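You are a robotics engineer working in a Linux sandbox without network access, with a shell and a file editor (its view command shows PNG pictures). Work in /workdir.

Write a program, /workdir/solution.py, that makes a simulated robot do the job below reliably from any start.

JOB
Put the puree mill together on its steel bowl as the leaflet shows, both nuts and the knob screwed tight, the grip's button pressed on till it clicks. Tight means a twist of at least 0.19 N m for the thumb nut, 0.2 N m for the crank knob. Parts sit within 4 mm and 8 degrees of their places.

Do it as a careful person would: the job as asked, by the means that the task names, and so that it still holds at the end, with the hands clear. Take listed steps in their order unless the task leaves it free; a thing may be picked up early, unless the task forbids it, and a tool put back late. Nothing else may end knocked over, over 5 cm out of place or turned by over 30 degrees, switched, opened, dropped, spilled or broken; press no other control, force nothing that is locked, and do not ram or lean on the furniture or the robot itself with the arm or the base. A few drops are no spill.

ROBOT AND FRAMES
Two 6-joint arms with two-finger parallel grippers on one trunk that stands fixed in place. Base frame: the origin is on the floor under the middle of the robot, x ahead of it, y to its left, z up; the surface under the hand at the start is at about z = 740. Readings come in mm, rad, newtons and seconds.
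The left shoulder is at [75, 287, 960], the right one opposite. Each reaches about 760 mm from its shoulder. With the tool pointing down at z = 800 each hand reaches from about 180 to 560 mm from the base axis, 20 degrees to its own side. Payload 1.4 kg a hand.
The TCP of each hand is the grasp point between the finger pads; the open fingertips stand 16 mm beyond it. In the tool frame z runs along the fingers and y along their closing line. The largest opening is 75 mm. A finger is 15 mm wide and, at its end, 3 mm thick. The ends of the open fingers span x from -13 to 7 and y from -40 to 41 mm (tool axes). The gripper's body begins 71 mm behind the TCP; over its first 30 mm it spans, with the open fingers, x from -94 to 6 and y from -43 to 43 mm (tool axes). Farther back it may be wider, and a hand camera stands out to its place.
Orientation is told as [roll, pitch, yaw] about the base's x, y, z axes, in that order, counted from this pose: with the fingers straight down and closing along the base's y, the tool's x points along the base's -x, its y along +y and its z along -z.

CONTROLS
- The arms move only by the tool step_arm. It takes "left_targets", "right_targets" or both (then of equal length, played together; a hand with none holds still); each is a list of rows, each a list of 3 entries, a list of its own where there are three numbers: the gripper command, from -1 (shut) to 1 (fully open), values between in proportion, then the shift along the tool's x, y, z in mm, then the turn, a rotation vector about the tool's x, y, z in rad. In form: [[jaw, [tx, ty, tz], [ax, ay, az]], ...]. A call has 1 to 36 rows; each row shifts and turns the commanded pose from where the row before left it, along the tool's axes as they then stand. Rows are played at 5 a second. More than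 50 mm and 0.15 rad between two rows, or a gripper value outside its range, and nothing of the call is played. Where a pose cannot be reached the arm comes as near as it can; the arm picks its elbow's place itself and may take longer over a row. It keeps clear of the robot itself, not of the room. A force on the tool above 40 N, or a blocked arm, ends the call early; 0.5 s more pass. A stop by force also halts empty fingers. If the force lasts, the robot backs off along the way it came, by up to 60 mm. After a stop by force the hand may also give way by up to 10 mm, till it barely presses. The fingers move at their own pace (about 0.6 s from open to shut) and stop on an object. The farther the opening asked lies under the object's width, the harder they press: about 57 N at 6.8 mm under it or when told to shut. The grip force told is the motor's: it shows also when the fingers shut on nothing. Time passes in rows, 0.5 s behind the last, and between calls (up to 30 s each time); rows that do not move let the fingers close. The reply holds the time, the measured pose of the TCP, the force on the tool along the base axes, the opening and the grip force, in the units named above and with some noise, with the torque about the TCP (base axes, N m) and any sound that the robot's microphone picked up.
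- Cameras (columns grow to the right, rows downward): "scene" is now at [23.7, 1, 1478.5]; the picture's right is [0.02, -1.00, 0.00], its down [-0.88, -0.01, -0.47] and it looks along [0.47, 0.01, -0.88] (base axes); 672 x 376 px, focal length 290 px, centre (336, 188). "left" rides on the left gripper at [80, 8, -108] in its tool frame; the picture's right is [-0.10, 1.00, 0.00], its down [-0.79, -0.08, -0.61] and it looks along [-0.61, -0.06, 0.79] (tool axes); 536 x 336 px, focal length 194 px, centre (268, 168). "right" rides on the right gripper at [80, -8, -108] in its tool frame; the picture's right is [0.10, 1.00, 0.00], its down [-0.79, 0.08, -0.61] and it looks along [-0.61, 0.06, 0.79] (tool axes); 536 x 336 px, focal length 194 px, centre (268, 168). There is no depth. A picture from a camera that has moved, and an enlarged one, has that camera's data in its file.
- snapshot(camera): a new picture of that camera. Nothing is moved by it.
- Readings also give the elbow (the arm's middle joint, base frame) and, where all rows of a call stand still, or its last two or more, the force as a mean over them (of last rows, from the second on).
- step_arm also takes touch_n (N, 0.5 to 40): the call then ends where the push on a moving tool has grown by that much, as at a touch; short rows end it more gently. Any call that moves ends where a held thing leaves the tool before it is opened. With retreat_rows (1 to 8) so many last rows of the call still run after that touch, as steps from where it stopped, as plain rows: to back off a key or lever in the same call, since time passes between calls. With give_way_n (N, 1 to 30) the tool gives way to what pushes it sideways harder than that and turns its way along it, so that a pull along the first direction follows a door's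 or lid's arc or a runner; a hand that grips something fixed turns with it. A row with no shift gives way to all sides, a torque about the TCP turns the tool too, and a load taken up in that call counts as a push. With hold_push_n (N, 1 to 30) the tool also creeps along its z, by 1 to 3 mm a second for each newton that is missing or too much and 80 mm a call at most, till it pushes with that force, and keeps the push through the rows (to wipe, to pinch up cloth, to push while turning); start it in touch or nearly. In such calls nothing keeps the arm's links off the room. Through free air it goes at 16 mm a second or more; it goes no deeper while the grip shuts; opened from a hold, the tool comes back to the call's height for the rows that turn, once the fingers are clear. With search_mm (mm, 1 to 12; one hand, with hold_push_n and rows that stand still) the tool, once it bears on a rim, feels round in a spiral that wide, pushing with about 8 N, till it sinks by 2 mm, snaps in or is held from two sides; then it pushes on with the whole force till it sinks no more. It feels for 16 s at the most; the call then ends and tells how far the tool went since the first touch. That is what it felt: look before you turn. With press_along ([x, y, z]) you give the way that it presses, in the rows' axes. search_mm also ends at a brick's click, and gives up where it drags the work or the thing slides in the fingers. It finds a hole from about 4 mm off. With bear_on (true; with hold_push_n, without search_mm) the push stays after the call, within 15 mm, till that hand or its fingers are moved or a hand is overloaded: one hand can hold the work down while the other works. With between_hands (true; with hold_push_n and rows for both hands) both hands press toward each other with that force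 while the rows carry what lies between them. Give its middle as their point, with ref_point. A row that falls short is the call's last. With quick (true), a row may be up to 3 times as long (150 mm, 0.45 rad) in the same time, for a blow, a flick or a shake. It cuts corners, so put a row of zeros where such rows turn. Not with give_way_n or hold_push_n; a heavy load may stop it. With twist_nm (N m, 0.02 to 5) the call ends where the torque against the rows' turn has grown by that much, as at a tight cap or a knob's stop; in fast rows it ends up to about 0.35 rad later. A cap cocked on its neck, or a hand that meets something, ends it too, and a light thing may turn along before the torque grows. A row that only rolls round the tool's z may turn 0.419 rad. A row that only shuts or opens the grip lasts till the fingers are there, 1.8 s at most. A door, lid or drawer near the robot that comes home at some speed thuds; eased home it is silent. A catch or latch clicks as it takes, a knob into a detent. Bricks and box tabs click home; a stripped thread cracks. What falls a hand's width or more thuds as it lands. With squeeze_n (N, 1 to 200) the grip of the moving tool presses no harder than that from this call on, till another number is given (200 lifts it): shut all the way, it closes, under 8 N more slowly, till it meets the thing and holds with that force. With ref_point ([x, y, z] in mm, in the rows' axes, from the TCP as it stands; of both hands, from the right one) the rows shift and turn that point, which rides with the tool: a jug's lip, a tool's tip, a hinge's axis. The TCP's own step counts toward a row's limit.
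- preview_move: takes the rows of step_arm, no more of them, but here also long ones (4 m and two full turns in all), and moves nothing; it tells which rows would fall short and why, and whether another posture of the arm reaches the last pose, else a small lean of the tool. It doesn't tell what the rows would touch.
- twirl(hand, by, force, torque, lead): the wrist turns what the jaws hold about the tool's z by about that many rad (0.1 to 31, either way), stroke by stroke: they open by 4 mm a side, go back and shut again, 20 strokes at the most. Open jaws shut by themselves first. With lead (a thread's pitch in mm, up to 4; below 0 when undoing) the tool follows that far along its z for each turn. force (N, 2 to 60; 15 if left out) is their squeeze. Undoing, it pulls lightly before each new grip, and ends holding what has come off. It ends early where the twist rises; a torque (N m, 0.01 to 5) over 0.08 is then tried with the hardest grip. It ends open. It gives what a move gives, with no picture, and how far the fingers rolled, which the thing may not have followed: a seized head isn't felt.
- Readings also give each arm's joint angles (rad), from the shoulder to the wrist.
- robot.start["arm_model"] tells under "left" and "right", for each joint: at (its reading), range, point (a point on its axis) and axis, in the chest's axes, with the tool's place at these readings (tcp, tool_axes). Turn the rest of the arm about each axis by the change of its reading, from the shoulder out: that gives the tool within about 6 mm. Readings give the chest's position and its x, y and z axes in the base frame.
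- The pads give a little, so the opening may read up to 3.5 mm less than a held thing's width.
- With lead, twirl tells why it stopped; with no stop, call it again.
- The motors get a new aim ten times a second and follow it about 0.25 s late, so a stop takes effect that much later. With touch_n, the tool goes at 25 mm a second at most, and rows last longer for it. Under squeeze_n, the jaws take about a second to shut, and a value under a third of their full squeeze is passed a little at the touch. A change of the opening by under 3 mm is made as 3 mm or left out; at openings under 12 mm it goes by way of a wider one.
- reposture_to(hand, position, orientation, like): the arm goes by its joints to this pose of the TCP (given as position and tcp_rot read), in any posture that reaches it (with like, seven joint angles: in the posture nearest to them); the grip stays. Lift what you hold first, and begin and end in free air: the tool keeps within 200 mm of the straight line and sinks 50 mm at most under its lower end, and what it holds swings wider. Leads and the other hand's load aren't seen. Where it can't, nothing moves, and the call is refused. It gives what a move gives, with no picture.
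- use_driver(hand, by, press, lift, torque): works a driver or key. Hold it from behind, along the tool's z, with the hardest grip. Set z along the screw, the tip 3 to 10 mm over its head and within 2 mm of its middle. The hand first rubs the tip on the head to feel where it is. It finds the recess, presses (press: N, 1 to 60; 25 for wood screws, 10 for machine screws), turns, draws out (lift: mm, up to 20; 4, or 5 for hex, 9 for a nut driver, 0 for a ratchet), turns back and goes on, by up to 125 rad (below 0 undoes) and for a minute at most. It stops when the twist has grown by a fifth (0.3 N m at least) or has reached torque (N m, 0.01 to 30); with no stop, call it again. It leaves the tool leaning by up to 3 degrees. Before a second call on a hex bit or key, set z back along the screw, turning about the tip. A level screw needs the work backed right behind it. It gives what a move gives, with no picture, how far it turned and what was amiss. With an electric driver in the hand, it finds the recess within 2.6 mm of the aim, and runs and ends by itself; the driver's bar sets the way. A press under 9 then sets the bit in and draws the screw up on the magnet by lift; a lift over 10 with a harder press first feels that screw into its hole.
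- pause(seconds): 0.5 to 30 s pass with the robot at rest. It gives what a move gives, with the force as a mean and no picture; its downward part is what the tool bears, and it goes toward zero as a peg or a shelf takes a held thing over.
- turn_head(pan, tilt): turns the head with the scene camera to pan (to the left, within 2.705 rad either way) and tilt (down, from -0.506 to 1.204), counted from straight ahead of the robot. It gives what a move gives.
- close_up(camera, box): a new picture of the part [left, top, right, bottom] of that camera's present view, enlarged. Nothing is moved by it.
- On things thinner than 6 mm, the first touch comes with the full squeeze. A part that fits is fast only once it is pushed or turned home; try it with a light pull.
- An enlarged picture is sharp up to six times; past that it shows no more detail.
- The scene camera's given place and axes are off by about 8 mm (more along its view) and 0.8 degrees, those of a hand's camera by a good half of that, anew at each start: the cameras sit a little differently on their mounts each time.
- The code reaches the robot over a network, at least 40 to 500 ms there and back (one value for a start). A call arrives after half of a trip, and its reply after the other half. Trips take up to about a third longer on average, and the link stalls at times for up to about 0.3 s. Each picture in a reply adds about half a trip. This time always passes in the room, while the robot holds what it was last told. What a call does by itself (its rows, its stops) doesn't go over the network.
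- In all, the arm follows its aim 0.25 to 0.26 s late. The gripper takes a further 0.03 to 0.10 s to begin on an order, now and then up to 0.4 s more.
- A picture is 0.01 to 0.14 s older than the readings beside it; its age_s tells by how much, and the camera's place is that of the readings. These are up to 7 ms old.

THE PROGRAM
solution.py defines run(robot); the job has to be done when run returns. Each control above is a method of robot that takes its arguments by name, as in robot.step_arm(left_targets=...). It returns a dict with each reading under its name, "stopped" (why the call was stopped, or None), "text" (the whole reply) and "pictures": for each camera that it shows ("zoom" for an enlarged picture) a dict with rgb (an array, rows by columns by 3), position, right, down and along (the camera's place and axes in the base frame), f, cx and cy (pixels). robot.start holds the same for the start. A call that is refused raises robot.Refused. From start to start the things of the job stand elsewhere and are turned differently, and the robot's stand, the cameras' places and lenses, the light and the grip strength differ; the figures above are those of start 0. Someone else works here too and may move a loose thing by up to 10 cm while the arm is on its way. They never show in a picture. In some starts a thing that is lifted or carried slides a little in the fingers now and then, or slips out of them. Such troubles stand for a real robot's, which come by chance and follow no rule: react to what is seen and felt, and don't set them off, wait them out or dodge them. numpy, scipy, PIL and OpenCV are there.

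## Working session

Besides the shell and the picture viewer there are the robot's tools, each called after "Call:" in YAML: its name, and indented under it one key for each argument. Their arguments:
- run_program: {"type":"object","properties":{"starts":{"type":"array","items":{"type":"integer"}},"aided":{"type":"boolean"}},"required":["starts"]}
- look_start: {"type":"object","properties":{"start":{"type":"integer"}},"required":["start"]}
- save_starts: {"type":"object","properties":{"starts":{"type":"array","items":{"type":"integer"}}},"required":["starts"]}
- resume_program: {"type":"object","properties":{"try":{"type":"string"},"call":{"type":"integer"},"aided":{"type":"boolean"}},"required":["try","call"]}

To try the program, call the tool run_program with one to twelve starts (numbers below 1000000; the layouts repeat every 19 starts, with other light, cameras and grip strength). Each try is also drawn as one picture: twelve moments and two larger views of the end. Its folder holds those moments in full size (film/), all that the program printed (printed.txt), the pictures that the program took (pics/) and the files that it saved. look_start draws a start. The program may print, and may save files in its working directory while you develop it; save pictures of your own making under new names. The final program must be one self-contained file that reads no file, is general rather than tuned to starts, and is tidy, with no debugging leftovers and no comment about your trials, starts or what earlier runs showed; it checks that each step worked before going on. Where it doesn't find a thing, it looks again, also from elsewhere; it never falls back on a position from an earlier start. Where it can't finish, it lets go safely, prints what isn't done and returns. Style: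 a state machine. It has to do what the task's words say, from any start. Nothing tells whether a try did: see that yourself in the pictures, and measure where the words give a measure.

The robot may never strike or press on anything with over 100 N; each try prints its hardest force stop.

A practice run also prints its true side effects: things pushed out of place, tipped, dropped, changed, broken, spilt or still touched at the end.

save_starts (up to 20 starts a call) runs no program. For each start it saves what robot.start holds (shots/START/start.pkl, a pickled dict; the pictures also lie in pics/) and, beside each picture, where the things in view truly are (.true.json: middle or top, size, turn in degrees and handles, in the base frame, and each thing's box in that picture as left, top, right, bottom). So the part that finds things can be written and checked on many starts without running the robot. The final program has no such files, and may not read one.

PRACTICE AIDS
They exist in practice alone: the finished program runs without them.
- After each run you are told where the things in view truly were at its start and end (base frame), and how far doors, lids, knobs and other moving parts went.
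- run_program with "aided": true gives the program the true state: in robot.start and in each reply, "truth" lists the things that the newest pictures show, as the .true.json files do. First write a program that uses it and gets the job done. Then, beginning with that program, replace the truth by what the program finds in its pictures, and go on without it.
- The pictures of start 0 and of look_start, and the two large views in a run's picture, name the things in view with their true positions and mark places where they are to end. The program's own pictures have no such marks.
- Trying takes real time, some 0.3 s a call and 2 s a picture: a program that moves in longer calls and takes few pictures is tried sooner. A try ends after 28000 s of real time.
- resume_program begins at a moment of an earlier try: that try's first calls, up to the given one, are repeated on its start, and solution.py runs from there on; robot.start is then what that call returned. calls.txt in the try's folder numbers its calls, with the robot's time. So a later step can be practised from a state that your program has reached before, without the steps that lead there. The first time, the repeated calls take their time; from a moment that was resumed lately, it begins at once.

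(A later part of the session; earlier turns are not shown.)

```bash
cd /workdir; ls; ls src dev runs; wc -l src/* dev/*.py; cat src/10_geometry.py src/20_table.py src/30_shapes.py
```

```text
dev
lay.py
layouts.txt
m.png
m0.png
m1.png
mont.py
pics
runs
shots
solution.py
src
start0
dev:
__pycache__
base.py
dims.py
exp.py
exp2.py
hist.py
lib.py
mill.py
mock.py
reg0.py
reg1.py
reg2.py
t1.py
t10.py
t11.py
t2.py
t3.py
t4.py
t5.py
t6.py
t7.py
t8.py
t9.py
wall.py

runs:
002_start0
003_start0
004_start0
005_start0
006_start0
007_start0
008_start0
009_start0
010_start0
011_start0
012_start0
013_start0
014_start0
015_start0
016_start0
017_start0
018_start0
019_start0
020_start0

src:
10_geometry.py
20_table.py
30_shapes.py
35_parts.py
40_fit.py
50_arm.py
60_bench.py
   113 src/10_geometry.py
   151 src/20_table.py
   122 src/30_shapes.py
   197 src/35_parts.py
   149 src/40_fit.py
   248 src/50_arm.py
   172 src/60_bench.py
    38 dev/base.py
    64 dev/dims.py
    31 dev/exp.py
   160 dev/exp2.py
    15 dev/hist.py
    41 dev/lib.py
  1152 dev/mill.py
    35 dev/mock.py
    40 dev/reg0.py
    85 dev/reg1.py
    27 dev/reg2.py
     8 dev/t1.py
    47 dev/t10.py
     5 dev/t11.py
     9 dev/t2.py
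    23 dev/t3.py
     3 dev/t4.py
    21 dev/t5.py
    22 dev/t6.py
    13 dev/t7.py
     7 dev/t8.py
    10 dev/t9.py
    10 dev/wall.py
  3018 total
"""Assembles the puree mill on its bowl.

The scene camera maps the table's speckle; each picture of a hand camera is
matched to that map, which tells where the hand truly is.  Parts are located by
fitting the edges of their shapes to the pictures.  Lengths are in mm, angles
in rad, and poses are 4 x 4 matrices in the frame of the table map.
"""
import functools
import itertools

import cv2
import numpy as np
from scipy import ndimage
from scipy.optimize import least_squares
from scipy.spatial.distance import cdist
from scipy.spatial.transform import Rotation

TABLE_Z = 740.0
UP = np.array([0.0, 0.0, 1.0])
DEG = np.pi / 180
TOOL_DOWN = np.diag([-1.0, 1.0, -1.0])
FULL_OPENING = 75.0
SIDES = {"left": 1, "right": -1}


class Setback(Exception):
    """A step did not work out; the state machine decides how to go on."""


# ---------------------------------------------------------------- geometry

def frame(rotation=np.eye(3), position=(0, 0, 0)):
    pose = np.eye(4)
    pose[:3, :3] = rotation
    pose[:3, 3] = position
    return pose


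def turn(rotvec):
    return cv2.Rodrigues(np.asarray(rotvec, float))[0]


def rotvec_of(rotation):
    return Rotation.from_matrix(rotation).as_rotvec()


def inverse(pose):
    return frame(pose[:3, :3].T, -pose[:3, :3].T @ pose[:3, 3])


def apply(pose, points):
    return np.asarray(points, float) @ pose[:3, :3].T + pose[:3, 3]


def upright(x, y, z=TABLE_Z, yaw=0.0):
    return frame(turn(UP * yaw), (x, y, z))


def tool_pose(position, yaw=0.0, lean=0.0):
    """Fingers down, the camera looking toward yaw; lean swings the fingers that way."""
    return frame(turn(UP * yaw) @ turn([0, -lean, 0]) @ TOOL_DOWN, position)


def shifted(pose, shift):
    return frame(pose[:3, :3], pose[:3, 3] + shift)


def nudged(pose, change):
    """The pose shifted by change[:3] and turned about its own origin by change[3:]."""
    return frame(turn(change[3:]) @ pose[:3, :3], pose[:3, 3] + change[:3])


def change_between(start, end):
    return np.r_[end[:3, 3] - start[:3, 3], rotvec_of(end[:3, :3] @ start[:3, :3].T)]


def yaw_of(pose):
    return np.arctan2(pose[1, 0] - pose[0, 1], pose[0, 0] + pose[1, 1])


def tilt_of(pose):
    return np.arccos(np.clip(pose[2, 2], -1, 1))


def bearing(vector):
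    return np.arctan2(vector[1], vector[0])


def heading(angle):
    return np.array([np.cos(angle), np.sin(angle), 0.0])


def wrapped(angle, period=2 * np.pi):
    return (angle + period / 2) % period - period / 2


def norm(vectors):
    return np.linalg.norm(vectors, axis=-1)


def unit(vectors):
    return vectors / np.maximum(norm(vectors), 1e-9)[..., None]


def blurred(image, sigma):
    return cv2.GaussianBlur(image, (0, 0), sigma)


def peak_offset(before, at, after):
    """Where a parabola through three samples peaks, counted from the middle one."""
    return 0.5 * (before - after) / np.minimum(before - 2 * at + after, -1e-9)


# ---------------------------------------------------------------- pictures and the table map

class View:
    """A picture with its camera's pose and lens."""

    def __init__(self, picture, pose=None):
        self.rgb = np.asarray(picture["rgb"], np.uint8)
        self.f = picture["f"]
        self.centre = np.array([picture["cx"], picture["cy"]]) - 0.5
        self.size = np.array(self.rgb.shape[1::-1])
        axes = np.column_stack([picture["right"], picture["down"], picture["along"]])
        self.told_pose = frame(Rotation.from_matrix(axes).as_matrix(), picture["position"])
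        self.pose = self.told_pose if pose is None else pose
        self.matched = None
        self.edge_cache = {}

    def smooth(self):
        return blurred(self.rgb.astype(np.float32), 0.7)

    def edge_maps(self, step, border):
        """The strength of edges in each of eight directions, in cells of step pixels and with an empty border."""
        if (step, border) not in self.edge_cache:
            small = cv2.resize(self.smooth, None, fx=1 / step, fy=1 / step, interpolation=cv2.INTER_AREA)
            across, down = (cv2.Sobel(small, cv2.CV_32F, *order) / 8 for order in ((1, 0), (0, 1)))
            slopes = [norm(across * float(np.cos(angle)) + down * float(np.sin(angle))) for angle in np.arange(8) * np.pi / 8]
            self.edge_cache[step, border] = [
                np.pad(edge_strength(np.maximum(slopes[i] - slopes[i - 4], 0), small.mean(axis=2)), border) for i in range(8)]
        return self.edge_cache[step, border]

    def project(self, points, pose=None):
        local = apply(inverse(self.pose if pose is None else pose), points)
        return self.centre + self.f * local[..., :2] / np.maximum(local[..., 2:], 1.0)

    def rays(self, pixels, pose=None):
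        flat = (np.asarray(pixels, float) - self.centre) / self.f
        rotation = (self.pose if pose is None else pose)[:3, :3]
        return flat @ rotation[:, :2].T + rotation[:, 2]

    def on_level(self, pixels, z=TABLE_Z, pose=None):
        eye = (self.pose if pose is None else pose)[:3, 3]
        rays = self.rays(pixels, pose)
        return eye + rays * (z - eye[2]) / rays[..., 2:]

    def shows(self, pixels, border=0):
        return np.all((pixels >= border) & (pixels <= self.size - 1 - border), axis=-1)

    def from_above(self, corner, shape, z=TABLE_Z):
        """The picture laid on a level, 1 mm a cell (rows along x), and the cells it covers."""
        back = inverse(self.pose)
        lens = np.array([[self.f, 0, self.centre[0]], [0, self.f, self.centre[1]], [0, 0, 1]])
        warp = lens @ np.column_stack([back[:3, 1], back[:3, 0], apply(back, [*corner, z])])
        flags = cv2.INTER_LINEAR | cv2.WARP_INVERSE_MAP
        size = (int(shape[1]), int(shape[0]))
        covered = cv2.warpPerspective(np.full(self.rgb.shape[:2], 255, np.uint8), warp, size, flags=flags)
        depth = warp[2, 0] * np.arange(size[0]) + warp[2, 1] * np.arange(size[1])[:, None] + warp[2, 2]
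        return cv2.warpPerspective(self.rgb, warp, size, flags=flags), (covered == 255) & (depth > 0)


def edge_strength(slope, brightness):
    """From 0 for grain to 1 for a clear edge."""
    ratio = (slope / (2.0 + 0.03 * brightness)) ** 2
    return ratio / (1 + ratio)


def log_colours(rgb, sigma=1.0):
    return np.log(blurred(rgb.astype(np.float32), sigma) + 4)


def greenness(logs):
    return logs[..., 1] - 0.5 * (logs[..., 0] + logs[..., 2])


def speckle(rgb, covered):
    """The fine grain of the green table top at even contrast, and where it is seen."""
    logs = log_colours(rgb)
    grey = logs.mean(axis=2)
    bare = covered & (greenness(logs) > 0.07) & (np.abs(grey - blurred(grey, 2.3)) < 0.09)
    bare = cv2.erode(bare.astype(np.float32), np.ones((5, 5), np.uint8))

    def local_mean(values, sigma):
        return blurred(values * bare, sigma) / np.maximum(blurred(bare, sigma), 1e-3)

    grain = grey - local_mean(grey, 3.5)
    return np.clip(grain / np.sqrt(local_mean(grain ** 2, 8) + 1e-6), -2.5, 2.5) * bare, bare


class TableMap:
    """The table top seen from above; it locates any camera that sees enough of it."""

    CORNER = np.array([0, -900])
    SHAPE = np.array([1000, 1800])

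    def __init__(self, views):
        grain, count = np.zeros((2, *self.SHAPE), np.float32)
        for view in views:
            part, bare = speckle(*view.from_above(self.CORNER, self.SHAPE))
            grain += part
            count += bare
        self.grain = grain / np.maximum(count, 1)
        self.bare = count > 0

    def matches(self, view, reach, half, spacing):
        """Pixels of the view and the table points that they show, sought within reach."""
        eye = view.pose[:3, 3]
        span = np.clip(2.2 * (eye[2] - TABLE_Z), 200, 480)
        border = half + reach
        low = np.maximum(eye[:2] - span - self.CORNER, border).astype(int)
        high = np.minimum(eye[:2] + span - self.CORNER, self.SHAPE - border - 1).astype(int)
        grain, bare = speckle(*view.from_above(self.CORNER + low, high - low))
        filled = cv2.blur(bare, (2 * half + 1, 2 * half + 1))
        seen, true = [], []
        for row, col in itertools.product(*(range(half, n - half, spacing) for n in grain.shape)):
            if filled[row, col] < 0.75:
                continue
            r, c = low + (row, col)
            score = cv2.matchTemplate(self.grain[r - border:r + border + 1, c - border:c + border + 1],
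                                      grain[row - half:row + half + 1, col - half:col + half + 1], cv2.TM_CCORR)
            i, j = np.unravel_index(score.argmax(), score.shape)
            if 0 < min(i, j) and max(i, j) < 2 * reach and score[i, j] > 0.22 * (2 * half + 1) ** 2:
                offset = (i + peak_offset(*score[i - 1:i + 2, j]), j + peak_offset(*score[i, j - 1:j + 2]))
                seen.append([*(self.CORNER + (r, c)), TABLE_Z])
                true.append([*(self.CORNER + (r, c) + offset - reach), TABLE_Z])
        return view.project(np.reshape(seen, (-1, 3))), np.reshape(true, (-1, 3))

    def locate(self, view, reach):
        """Corrects view.pose; returns the matched pixels and points, or None with the pose kept."""
        guess = view.pose
        spacing = int(np.clip((guess[2, 3] - TABLE_Z) / 12, 8, 20))
        pixels, points = self.matches(view, reach, 18, spacing + 8)
        if len(points) < 10:
            return None
        warp, agree = cv2.findHomography(view.on_level(pixels)[:, :2], points[:, :2], cv2.RANSAC, 2.0)
        if warp is None or agree.sum() < 10:
            return None
        pixels, points = pixels[agree.ravel() > 0], points[agree.ravel() > 0]
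        for stage in range(3):
            if stage:
                pixels, points = self.matches(view, 4, 14, spacing)
            if len(points) < 10:
                break
            fit = least_squares(lambda x: (view.project(points, nudged(view.pose, x)) - pixels).ravel(),
                                np.zeros(6), loss="soft_l1", f_scale=0.3, x_scale=[1, 1, 1, .005, .005, .005])
            view.pose = nudged(view.pose, fit.x)
            close = norm(view.on_level(pixels) - points) < 0.9
            if stage and close.sum() >= 25 and close.mean() > 0.5 and norm(fit.x[:3]) < 1.0:
                return pixels[close], points[close]
        view.pose = guess
        return None


# ---------------------------------------------------------------- shapes

class Outline:
    """Signed distance to a flat polygon, looked up in a grid."""

    MARGIN = 12.0

    def __init__(self, polygon, holes=()):
        polygon = np.array(polygon, float)
        self.low = polygon.min(axis=0) - self.MARGIN
        self.high = polygon.max(axis=0) + self.MARGIN
        self.cell = max(0.2, np.max(self.high - self.low) / 1200)
        inside = np.zeros(np.ceil((self.high - self.low) / self.cell).astype(int)[::-1] + 1, np.uint8)
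        for points, value in [(polygon, 1)] + [(hole, 0) for hole in holes]:
            corners = np.round((np.array(points) - self.low) / self.cell * 16).astype(np.int32)
            cv2.fillPoly(inside, [corners], value, shift=4)
        self.grid = self.cell * (cv2.distanceTransform(1 - inside, cv2.DIST_L2, 5)
                                 - cv2.distanceTransform(inside, cv2.DIST_L2, 5) + inside)

    def distance(self, points):
        near = np.clip(points, self.low, self.high)
        cells = np.round((near - self.low) / self.cell).astype(int)
        return self.grid[cells[:, 1], cells[:, 0]] + norm(points - near)


def ring_points(radius, centre=(0, 0), count=48, start=0.0, end=2 * np.pi):
    angles = np.linspace(start, end, count + 1)
    return np.column_stack([np.cos(angles), np.sin(angles)]) * radius + centre


def rectangle(x0, x1, y0, y1, rounding=0.0):
    corners = [(x1 - rounding, y1 - rounding), (x0 + rounding, y1 - rounding),
               (x0 + rounding, y0 + rounding), (x1 - rounding, y0 + rounding)]
    points = np.vstack([ring_points(rounding, corner, 5 if rounding else 0, i * np.pi / 2, (i + 1) * np.pi / 2)
                        for i, corner in enumerate(corners)])
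    return np.vstack([points, points[:1]])


class Shape:
    """A rigid thing as solids, which hide and collide, and as the edges that pictures show of it."""

    def __init__(self):
        self.solids, self.cones = [], []
        self.points, self.tangents = np.zeros((2, 0, 3))

    def lathe(self, profile, centre=(0, 0)):
        """A solid turned about an upright axis; the profile is a list of (radius, height)."""
        outline = Outline([(r or -3.0, z) for r, z in profile])
        self.solids.append(lambda p: outline.distance(np.column_stack([norm(p[:, :2] - centre), p[:, 2]])))
        return self

    def prism(self, polygon, low, high, holes=(), axes=(0, 1, 2)):
        outline = Outline(polygon, holes)

        def distance(points):
            flat = outline.distance(points[:, axes[:2]])
            along = np.maximum(low - points[:, axes[2]], points[:, axes[2]] - high)
            return np.where((flat > 0) & (along > 0), np.hypot(flat, along), np.maximum(flat, along))

        self.solids.append(distance)
        return self

    def edge(self, line, z=None, spacing=None):
        """An edge along a list of points, which are (x, y) if the level z is given."""
        line = np.array(line, float)
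        if z is not None:
            line = np.column_stack([line, np.broadcast_to(z, len(line))])
        lengths = np.r_[0, np.cumsum(norm(np.diff(line, axis=0)))]
        spacing = spacing or np.clip(lengths[-1] / 100, 0.5, 2.0)
        marks = np.arange(spacing / 2, lengths[-1], spacing)
        points = np.column_stack([np.interp(marks, lengths, values) for values in line.T])
        tangents = unit(np.diff(line, axis=0))[np.searchsorted(lengths, marks) - 1]
        self.points, self.tangents = np.vstack([self.points, points]), np.vstack([self.tangents, tangents])
        return self

    def rings(self, *rings, centre=(0, 0)):
        for radius, z in rings:
            self.edge(ring_points(radius, centre, 180), z)
        return self

    def flank(self, *profile, centre=(0, 0)):
        """A turned surface whose contour shows as an edge."""
        self.cones += [(np.array(centre, float), *a, *b) for a, b in zip(profile, profile[1:])]
        return self

    def distance(self, points):
        return np.min([solid(points) for solid in self.solids], axis=0)

    def edges_from(self, eye):
        points, tangents = [self.points], [self.tangents]
        for centre, r0, z0, r1, z1 in self.cones:
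            offset = eye[:2] - centre
            cosine = (r0 + (r1 - r0) * (eye[2] - z0) / (z1 - z0)) / norm(offset)
            count = int(np.clip(abs(z1 - z0) / 0.5, 1, 40))
            share = (np.arange(count)[:, None] + 0.5) / count
            for side in (-1, 1) if abs(cosine) < 0.95 else ():
                outward = heading(bearing(offset) + side * np.arccos(cosine))
                start, end = (np.r_[centre, z] + r * outward for r, z in ((r0, z0), (r1, z1)))
                points.append(start + share * (end - start))
                tangents.append(np.tile(unit(end - start), (count, 1)))
        return np.vstack(points), np.vstack(tangents)


def clearance(points, bodies):
    """Distance from each point to the nearest of the (shape, pose) bodies."""
    return np.min([shape.distance(apply(inverse(pose), points)) for shape, pose in bodies], axis=0)


def in_sight(points, eye, bodies):
    """Which points no body hides from the eye."""
    rays, ranges = unit(eye - points), np.minimum(norm(eye - points) - 25, 400)
    travelled = np.full(len(points), 0.7)
    seen = np.ones(len(points), bool)
    active = np.arange(len(points))
    while len(active):
        room = clearance(points[active] + rays[active] * travelled[active, None], bodies)
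        seen[active[room < -0.1]] = False
        travelled[active] += np.maximum(room, 0.6)
        active = active[(room >= -0.1) & (travelled[active] < ranges[active])]
    return seen
```

```bash
cd /workdir; cat src/35_parts.py src/40_fit.py
```

```text
# ---------------------------------------------------------------- the mill's parts

STUD_X, PIN_X, REST_HEIGHT = 86.0, 50.0, 14.0


def bowl_shape():
    shape = Shape().lathe([(0, 0), (63, 0), (66, 5), (66, 74), (63, 74), (63, 9), (59, 5), (0, 5)])
    return shape.rings((66, 74), (63, 74), (66, 5), (63, 0), (59, 5)).flank((66, 5), (66, 74))


def hopper_shape():
    shape = Shape().lathe([(47.8, 0), (59, 0), (61.6, 14.1), (67.1, 14.1), (67.1, 16.3), (62, 16.3), (72, 66),
                           (68.35, 66), (56.9, 3.1), (47.8, 3.1)])
    shape.rings((72, 66), (68.35, 66), (47.8, 3.1), (56.9, 3.1), (67.1, 14.1), (67.1, 16.3), (59, 0))
    for side in (1, -1):
        stud = (side * STUD_X, 0)
        shape.prism(side * rectangle(70, 100.6, -14.8, 14.8), 59, 65)
        shape.edge(side * np.array([(73, 14.8), (100.6, 14.8), (100.6, -14.8), (73, -14.8)]), 65)
        shape.lathe([(0, 65), (2.7, 65), (2.7, 84), (0, 84)], stud)
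        shape.flank((2.7, 66), (2.7, 83.5), centre=stud).rings((2.25, 84), centre=stud)
    return shape.flank((62, 16.3), (72, 66))


def disc_shape():
    shape = Shape().lathe([(0, 0), (56, 0), (56, 3), (6.1, 3), (6.1, 31), (4, 35), (0, 35)])
    return shape.rings((56, 3), (56, 0), (4, 35)).flank((6.1, 3), (6.1, 31), (4, 35))


def paddle_shape():
    sweep, square = 330 * DEG, rectangle(-3.85, 3.85, -3.85, 3.85)

    def rise(angles):
        return 1.4 + 24.6 * (angles / sweep) ** 2

    def blade(points):
        angles, radii = np.arctan2(points[:, 1], points[:, 0]) % (2 * np.pi), norm(points[:, :2])
        return np.max([radii - 53, np.abs(points[:, 2] + 0.8 - rise(angles)) - 0.8,
                       radii * np.minimum(angles - sweep, 2 * np.pi - angles)], axis=0)

    shape = Shape().lathe([(6.5, 0), (11, 0), (11, 37.8), (5.9, 37.8), (5.9, 71.5), (2.6, 71.5), (2.6, 95.9),
                           (0, 95.9), (0, 34), (6.5, 34)]).prism(square, 71.5, 82.8)
    shape.solids.append(blade)
    shape.rings((11, 37.8), (5.9, 37.8), (2.25, 95.9)).edge(square, 82.8).edge(square, 71.5)
    shape.flank((11, 26), (11, 37.8)).flank((5.9, 37.8), (5.9, 71.5)).flank((2.7, 83), (2.7, 95))
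    for corner in square[:4]:
        shape.edge([(*corner, 71.5), (*corner, 82.8)])
    for angle in (0, sweep):
        shape.edge([18 * heading(angle)[:2], 53 * heading(angle)[:2]], rise(angle))
    return shape.edge(ring_points(53, count=180, end=sweep), rise(np.linspace(0, sweep, 181)))


def spring_shape():
    shape = Shape().lathe([(7.5, 0), (9.1, 0), (9.1, 13.2), (7.5, 13.2)])
    return shape.rings((9.2, 13.0), (7.4, 13.0), (9.2, 1.2)).flank((9.2, 1.2), (9.2, 13.0))


def collar_shape():
    shape = Shape().lathe([(6.6, 0), (13, 0), (13, 6), (7.4, 6), (6.6, 5.2)])
    return shape.rings((13, 6), (13, 0), (6.6, 5.2), (6.6, 0.8)).flank((13, 0), (13, 6))


def nut_shape(radius):
    shape = Shape().lathe([(3.25, 0), (8, 0), (8, 4), (radius, 4), (radius, 14), (3.25, 14)])
    return shape.rings((radius, 14), (radius, 4), (3.25, 14)).flank((radius, 4), (radius, 14))


def bar_shape():
    outline = rectangle(-100, 100, -13, 13)
    holes = [ring_points(3.75, (STUD_X, 0)), ring_points(3.75, (-STUD_X, 0)), ring_points(6.45)]
    shape = Shape().prism(outline, 0, 6, holes)
    for line in (outline, *holes):
        shape.edge(line, 6).edge(line, 0)
    return shape


def rest_shape():
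    shape = Shape().prism(rectangle(-50, 50, -6, 6), 0, 8)
    for x in (-50, 50):
        outline = rectangle(x - 5, x + 5, -24, 24)
        shape.prism(outline, 0, REST_HEIGHT).edge(outline, REST_HEIGHT)
    return shape


def crank_shape():
    outline, square, pin = rectangle(-11.5, 61, -11, 11, 7.7), rectangle(-4.15, 4.15, -4.15, 4.15), (PIN_X, 0)
    shape = Shape().prism(outline, 0, 12, [square]).edge(outline, 12).edge(outline, 0).edge(square, 12)
    shape.lathe([(0, 12), (3.95, 12), (3.95, 46.3), (2.75, 46.3), (2.75, 54.4), (0, 54.4)], pin)
    shape.flank((3.95, 12), (3.95, 46.3), centre=pin).flank((2.75, 46.3), (2.75, 53.4), centre=pin)
    return shape.rings((3.95, 12), (3.5, 46.3), (2.2, 54.4), centre=pin)


def grip_shape():
    barrel = [(9.9, 0), (11.5, 8.5), (12.1, 17), (11.5, 25.5), (9.9, 33)]
    return Shape().lathe([(5.35, 0), *barrel, (5.35, 34)]).rings((9.9, 33), (9.9, 1), (5.35, 34)).flank(*barrel)


def button_shape():
    profile = [(8.45, 0), (8.45, 11), (5, 14)]
    return Shape().lathe([(3, 0), *profile, (0, 14), (0, 9), (3, 9)]).rings(*profile).flank(*profile)


class Part:
    """A thing on the table.

    width is what the fingers span on it and tip_z how far down they reach; period is the turn about its
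    axis after which it looks the same, or 0 if it is round.
    """

    def __init__(self, name, shape, width=0.0, tip_z=0.0, period=0.0):
        self.name, self.shape, self.width, self.tip_z, self.period = name, shape, width, tip_z, period
        self.radius, self.height = norm(shape.points[:, :2]).max(), shape.points[:, 2].max()
        self.pose = None

    @property
    def body(self):
        return self.shape, self.pose

    def grasps(self, lean):
        """Poses of the tool, in the part's frame, in which the fingers can close on it."""
        tip = UP * (self.tip_z + 6 * abs(np.sin(lean)))
        to_tcp = frame(position=-TIP_Z * UP)
        if self.name in ("bar", "crank"):
            return [tool_pose(tip + (x, 0, 0), yaw, lean) @ to_tcp
                    for x in ((-24, 24) if self.name == "bar" else (10,)) for yaw in (0, np.pi)]
        grasp = tool_pose(tip + (6 * np.sin(lean), 0, 0), 0, lean) @ to_tcp
        if self.name in ("bowl", "hopper"):
            radius, top, slant = (64.5, 74, 0.0) if self.name == "bowl" else (70.2, 66, 10.5 * DEG)
            depth = top - self.tip_z
            pad_middle = 0.4 * depth * (np.tan(39 * DEG - lean) - np.tan(lean))
            rim = frame(turn([slant, 0, 0]), (0, -radius, top))
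            sides = [rim @ tool_pose(-pad_middle * heading(yaw) - depth * UP, yaw, lean) @ to_tcp for yaw in (0, np.pi)]
            return [upright(0, 0, 0, yaw) @ grasp for yaw in np.arange(24) * 15 * DEG for grasp in sides
                    if self.name == "bowl" or abs(np.cos(yaw)) > 0.6]
        return [upright(0, 0, 0, yaw) @ grasp for yaw in np.arange(24) * 15 * DEG]


def make_parts():
    parts = [Part("bowl", bowl_shape(), 4, 44), Part("hopper", hopper_shape(), 4, 43, np.pi),
             Part("disc", disc_shape(), 12, 12), Part("paddle", paddle_shape(), 12, 46, 2 * np.pi),
             Part("spring", spring_shape(), 18, 3), Part("collar", collar_shape(), 26, 1.3),
             Part("bar", bar_shape(), 26, -3, np.pi), Part("rest", rest_shape(), period=np.pi),
             Part("first nut", nut_shape(13), 26, 4), Part("second nut", nut_shape(13), 26, 4),
             Part("crank", crank_shape(), 22, 2.5, 2 * np.pi), Part("knob", nut_shape(15), 30, 4),
             Part("grip", grip_shape(), 24, 8), Part("button", button_shape(), 17, 3)]
    return {part.name: part for part in parts}


# ---------------------------------------------------------------- the gripper

TIP_Z = 16.0
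FINGER_LEVELS = [-70, -52, -46, -32, -24, -18, -11.3, -4, TIP_Z]
FINGER_BACKS = [-96, -96, -80, -53, -42.5, -36, -29.3, -22.35, -6.2]
FINGER_DEPTHS = [33, 33, 30, 16.3, 12.8, 10.3, 7.5, 6.1, 2.4]


def finger_shape():
    """One finger, its pad in the plane y = 0."""

    def distance(points):
        x, y, z = points.T
        return np.max([x - 6, 0.75 * (np.interp(z, FINGER_LEVELS, FINGER_BACKS) - x), -y,
                       0.9 * (y - np.interp(z, FINGER_LEVELS, FINGER_DEPTHS)), z - TIP_Z, -70 - z], axis=0)

    shape = Shape().edge([(6, 2.6, 15), (6, 7.5, -11.3), (6, 10.3, -18), (6, 16.3, -32)], spacing=0.7)
    shape.edge([(5.6, 0.4, 15.6), (5.6, 2.2, 15.6)], spacing=0.25)
    shape.edge([(4.5, 0, 16), (-6.2, 0.08, 16), (-22.35, 0.2, -4), (-42.5, 1.9, -24)], spacing=0.9)
    shape.solids.append(distance)
    return shape


FINGER = finger_shape()
PALM = Shape().prism(rectangle(-96, 6, -46, 46), -88, -59).lathe([(0, -200), (29, -200), (29, -88), (0, -88)], (-44, 0))


def trunk_shape():
    shape = Shape().prism(rectangle(-20, 163, -435, 435), TABLE_Z, 858)
    for side in SIDES.values():
        shape.lathe([(0, 858), (50, 858), (50, 1000), (0, 1000)], (60, 300 * side))
    return shape


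def fingers_at(opening):
    return [(FINGER, frame(np.diag([1, side, 1]), (0, side * opening / 2, 0))) for side in (1, -1)]


@functools.lru_cache(maxsize=None)
def hand_balls(opening):
    """The hand with its camera as rows of x, y, z and radius in the tool's frame."""
    balls = [(x, y, -74, 17) for x in (-82, -57, -32, -7) for y in (-32, -11, 11, 32)]
    balls += [(-44, 0, z, 36) for z in (-110, -140, -170)] + [(x, 0, -119, 14) for x in (10, 35, 60)] + [(88, 0, -119, 22)]
    for z in (16, 12, 7, 1, -5, -12, -20, -28, -36, -44, -52, -64):
        back, depth = np.interp(z, FINGER_LEVELS, FINGER_BACKS), np.interp(z, FINGER_LEVELS, FINGER_DEPTHS)
        balls += [(x, side * (opening / 2 + y), z, (TIP_Z - z) / 16)
                  for x in np.linspace(back, 6, int((6 - back) / 11) + 2) for y in (0, depth) for side in (1, -1)]
    return np.array(balls, float)


# ---------------------------------------------------------------- fitting shapes to pictures

class EdgeTrack:
    """The edges of some bodies as one view shows them, and the picture's edges near them."""

    def __init__(self, view, bodies, others=()):
        eye = view.pose[:3, 3]
        points, tangents = [], []
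        for shape, pose in bodies:
            local_points, local_tangents = shape.edges_from(apply(inverse(pose), eye))
            points.append(apply(pose, local_points))
            tangents.append(local_tangents @ pose[:3, :3].T)
        points, tangents = np.vstack(points), np.vstack(tangents)
        keep = view.shows(view.project(points), 3) & ((points - eye) @ view.pose[:3, 2] > 20)
        keep[keep] = in_sight(points[keep], eye, [*bodies, *others])
        self.view, self.points, self.tangents = view, points[keep], tangents[keep]
        self.scale = view.f / max(np.median((points - eye) @ view.pose[:3, 2]), 30)
        self.pixels = self.normals = self.offsets = self.strengths = None

    def place(self, motion):
        points = apply(motion, self.points)
        self.pixels = self.view.project(points)
        along = unit(self.view.project(points + 0.1 * self.tangents @ motion[:3, :3].T) - self.pixels)
        self.normals = along[:, ::-1] * (1, -1)

    def shift_scores(self, motion, step, radius):
        """How much edge the points meet under each shift in the picture, by up to radius steps of so many pixels."""
        self.place(motion)
        maps, size = self.view.edge_maps(step, radius), 2 * radius + 1
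        sectors = np.round(np.arctan2(self.normals[:, 1], self.normals[:, 0]) / (np.pi / 8)).astype(int) % 8
        cells = np.round((self.pixels + 0.5) / step - 0.5).astype(int)
        inside = np.flatnonzero(np.all((cells >= 0) & (cells + size <= maps[0].shape[::-1]), axis=1))
        stride = len(inside) // 250 + 1
        scores = np.zeros((size, size), np.float32)
        for sector, (col, row) in zip(sectors[inside[::stride]].tolist(), cells[inside[::stride]].tolist()):
            scores += maps[sector][row:row + size, col:col + size]
        return scores * stride

    def scan(self, motion, radius):
        """Notes the picture's edges that cross each point's normal within so many pixels."""
        self.place(motion)
        steps = np.arange(-np.ceil(radius) - 2, np.ceil(radius) + 2.1, 0.5)
        along = self.normals[:, ::-1] * (1, -1)
        lines = []
        for side in (-1.5, 0, 1.5):
            spots = ((self.pixels + side * along)[:, None] + self.normals[:, None] * steps[:, None]).astype(np.float32)
            lines.append(cv2.remap(self.view.smooth, spots, None, cv2.INTER_CUBIC, borderMode=cv2.BORDER_REPLICATE))
        colours = np.mean(lines, axis=0)
        slope = norm(colours[:, 2:] - colours[:, :-2])
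        crosswise = norm(lines[2] - lines[0])[:, 2:-2] / 3
        before, at, after = slope[:, :-2], slope[:, 1:-1], slope[:, 2:]
        peaks = (at >= before) & (at > after) & (at > 0.4 * ndimage.maximum_filter1d(at, 13, axis=1))
        self.offsets = steps[2:-2] + 0.5 * np.clip(peak_offset(before, at, after), -1, 1)
        self.strengths = peaks * edge_strength(np.maximum(at - 1.5 * crosswise, 0), colours[:, 2:-2].mean(axis=2))

    def travel(self, motion):
        return np.sum((self.view.project(apply(motion, self.points)) - self.pixels) * self.normals, axis=1)

    def pull(self, motion, tolerance):
        """For each point, the way to its likeliest edge in pixels and how much that counts."""
        gaps = self.offsets - self.travel(motion)[:, None]
        weights = self.strengths * np.exp(-0.5 * (gaps / tolerance) ** 2)
        best = (np.arange(len(gaps)), weights.argmax(axis=1))
        return gaps[best], weights[best]


class Fit:
    """The pose at which a group of shapes best matches the edges in some views.

    shapes are (shape, pose within the group); spread gives the expected error of the guess along and about
    its own axes; others are bodies that may be in the way.
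    """

    EDGE_NOISE = 1.5

    def __init__(self, shapes, guess, views, spread, others=()):
        self.shapes, self.guess, self.views, self.others = shapes, guess, views, others
        self.spread = np.maximum(spread, 1e-6)
        self.change = np.zeros(6)
        self.score, self.seen = 0.0, 0
        self.covariance = np.diag(self.spread ** 2)
        self.refine(self.search())

    @property
    def pose(self):
        return self.pose_at(self.change)

    def pose_at(self, change):
        return self.guess @ frame(turn(change[3:]), change[:3])

    def tracks(self):
        bodies = [(shape, self.pose @ place) for shape, place in self.shapes]
        tracks = [EdgeTrack(view, bodies, self.others) for view in self.views]
        return [track for track in tracks if len(track.points) >= 8], inverse(self.pose)

    def search(self):
        """Tries poses on a grid that spans twice the spread; returns the grid's pitch."""
        size = max(norm(apply(place, shape.points)).max() for shape, place in self.shapes)
        pitch = float(np.clip(size / 50, 0.7, 2.0))
        steps = np.array([pitch] * 3 + [2 * pitch / size] * 3)
        marks = [step * np.arange(-count, count + 1) for step, count in zip(steps, np.round(2 * self.spread / steps))]
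        shifts = np.array(list(itertools.product(*marks[:3])))
        best, best_change, tracks = 0.0, self.change, None
        for rotation in itertools.product(*marks[3:]):
            if tracks is None or norm(rotation - self.change[3:]) > 0.35:
                self.change = np.r_[0, 0, 0, rotation]
                tracks, back = self.tracks()
            motion = self.pose_at(np.r_[0, 0, 0, rotation]) @ back
            total = np.zeros(len(shifts))
            for track in tracks:
                step = max(1, round(pitch * track.scale))
                radius = int(norm(shifts[0]) * track.scale / step / 4 + 1) * 5
                middle = apply(motion, track.points.mean(axis=0))
                cells = (track.view.project(middle + shifts @ self.guess[:3, :3].T) - track.view.project(middle)) / step
                total += ndimage.map_coordinates(track.shift_scores(motion, step, radius), radius + cells.T[::-1], order=1)
            total *= 1 - 0.02 * (norm(shifts / self.spread[:3]) ** 2 + norm(rotation / self.spread[3:]) ** 2)
            if total.max() > best:
                best, best_change = total.max(), np.r_[shifts[total.argmax()], rotation]
        self.change = best_change
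        return pitch

    def refine(self, tolerance):
        for stage in ((1.0, 1.0, 0.7, 0.7, 0.5, 0.35), (0.25, 0.1, 0.0, 0.0)):
            tracks, back = self.tracks()
            if not tracks:
                return
            for track in tracks:
                track.scan(np.eye(4), 2.5 * (0.8 + stage[0] * tolerance * track.scale))
            for share in stage:
                weights = self.improve(tracks, back, share * tolerance)
        self.score, self.seen = weights.mean(), len(weights)

    def improve(self, tracks, back, tolerance):
        """One weighted least-squares step toward the edges."""
        information, gradient = np.eye(6), -self.change / self.spread
        motion, all_weights = self.pose @ back, []
        for track in tracks:
            gaps, weights = track.pull(motion, 0.8 + tolerance * track.scale)
            slopes = np.column_stack([track.travel(self.pose_at(self.change + step) @ back)
                                      for step in np.diag(1e-3 * self.spread)])
            slopes = (slopes - track.travel(motion)[:, None]) / (1e-3 * self.EDGE_NOISE)
            information += slopes.T @ (slopes * weights[:, None])
            gradient += slopes.T @ (gaps * weights) / self.EDGE_NOISE
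            all_weights.append(weights)
        self.change = self.change + np.linalg.solve(information, gradient) * self.spread
        self.covariance = np.linalg.inv(information) * np.outer(self.spread, self.spread)
        return np.concatenate(all_weights)
```

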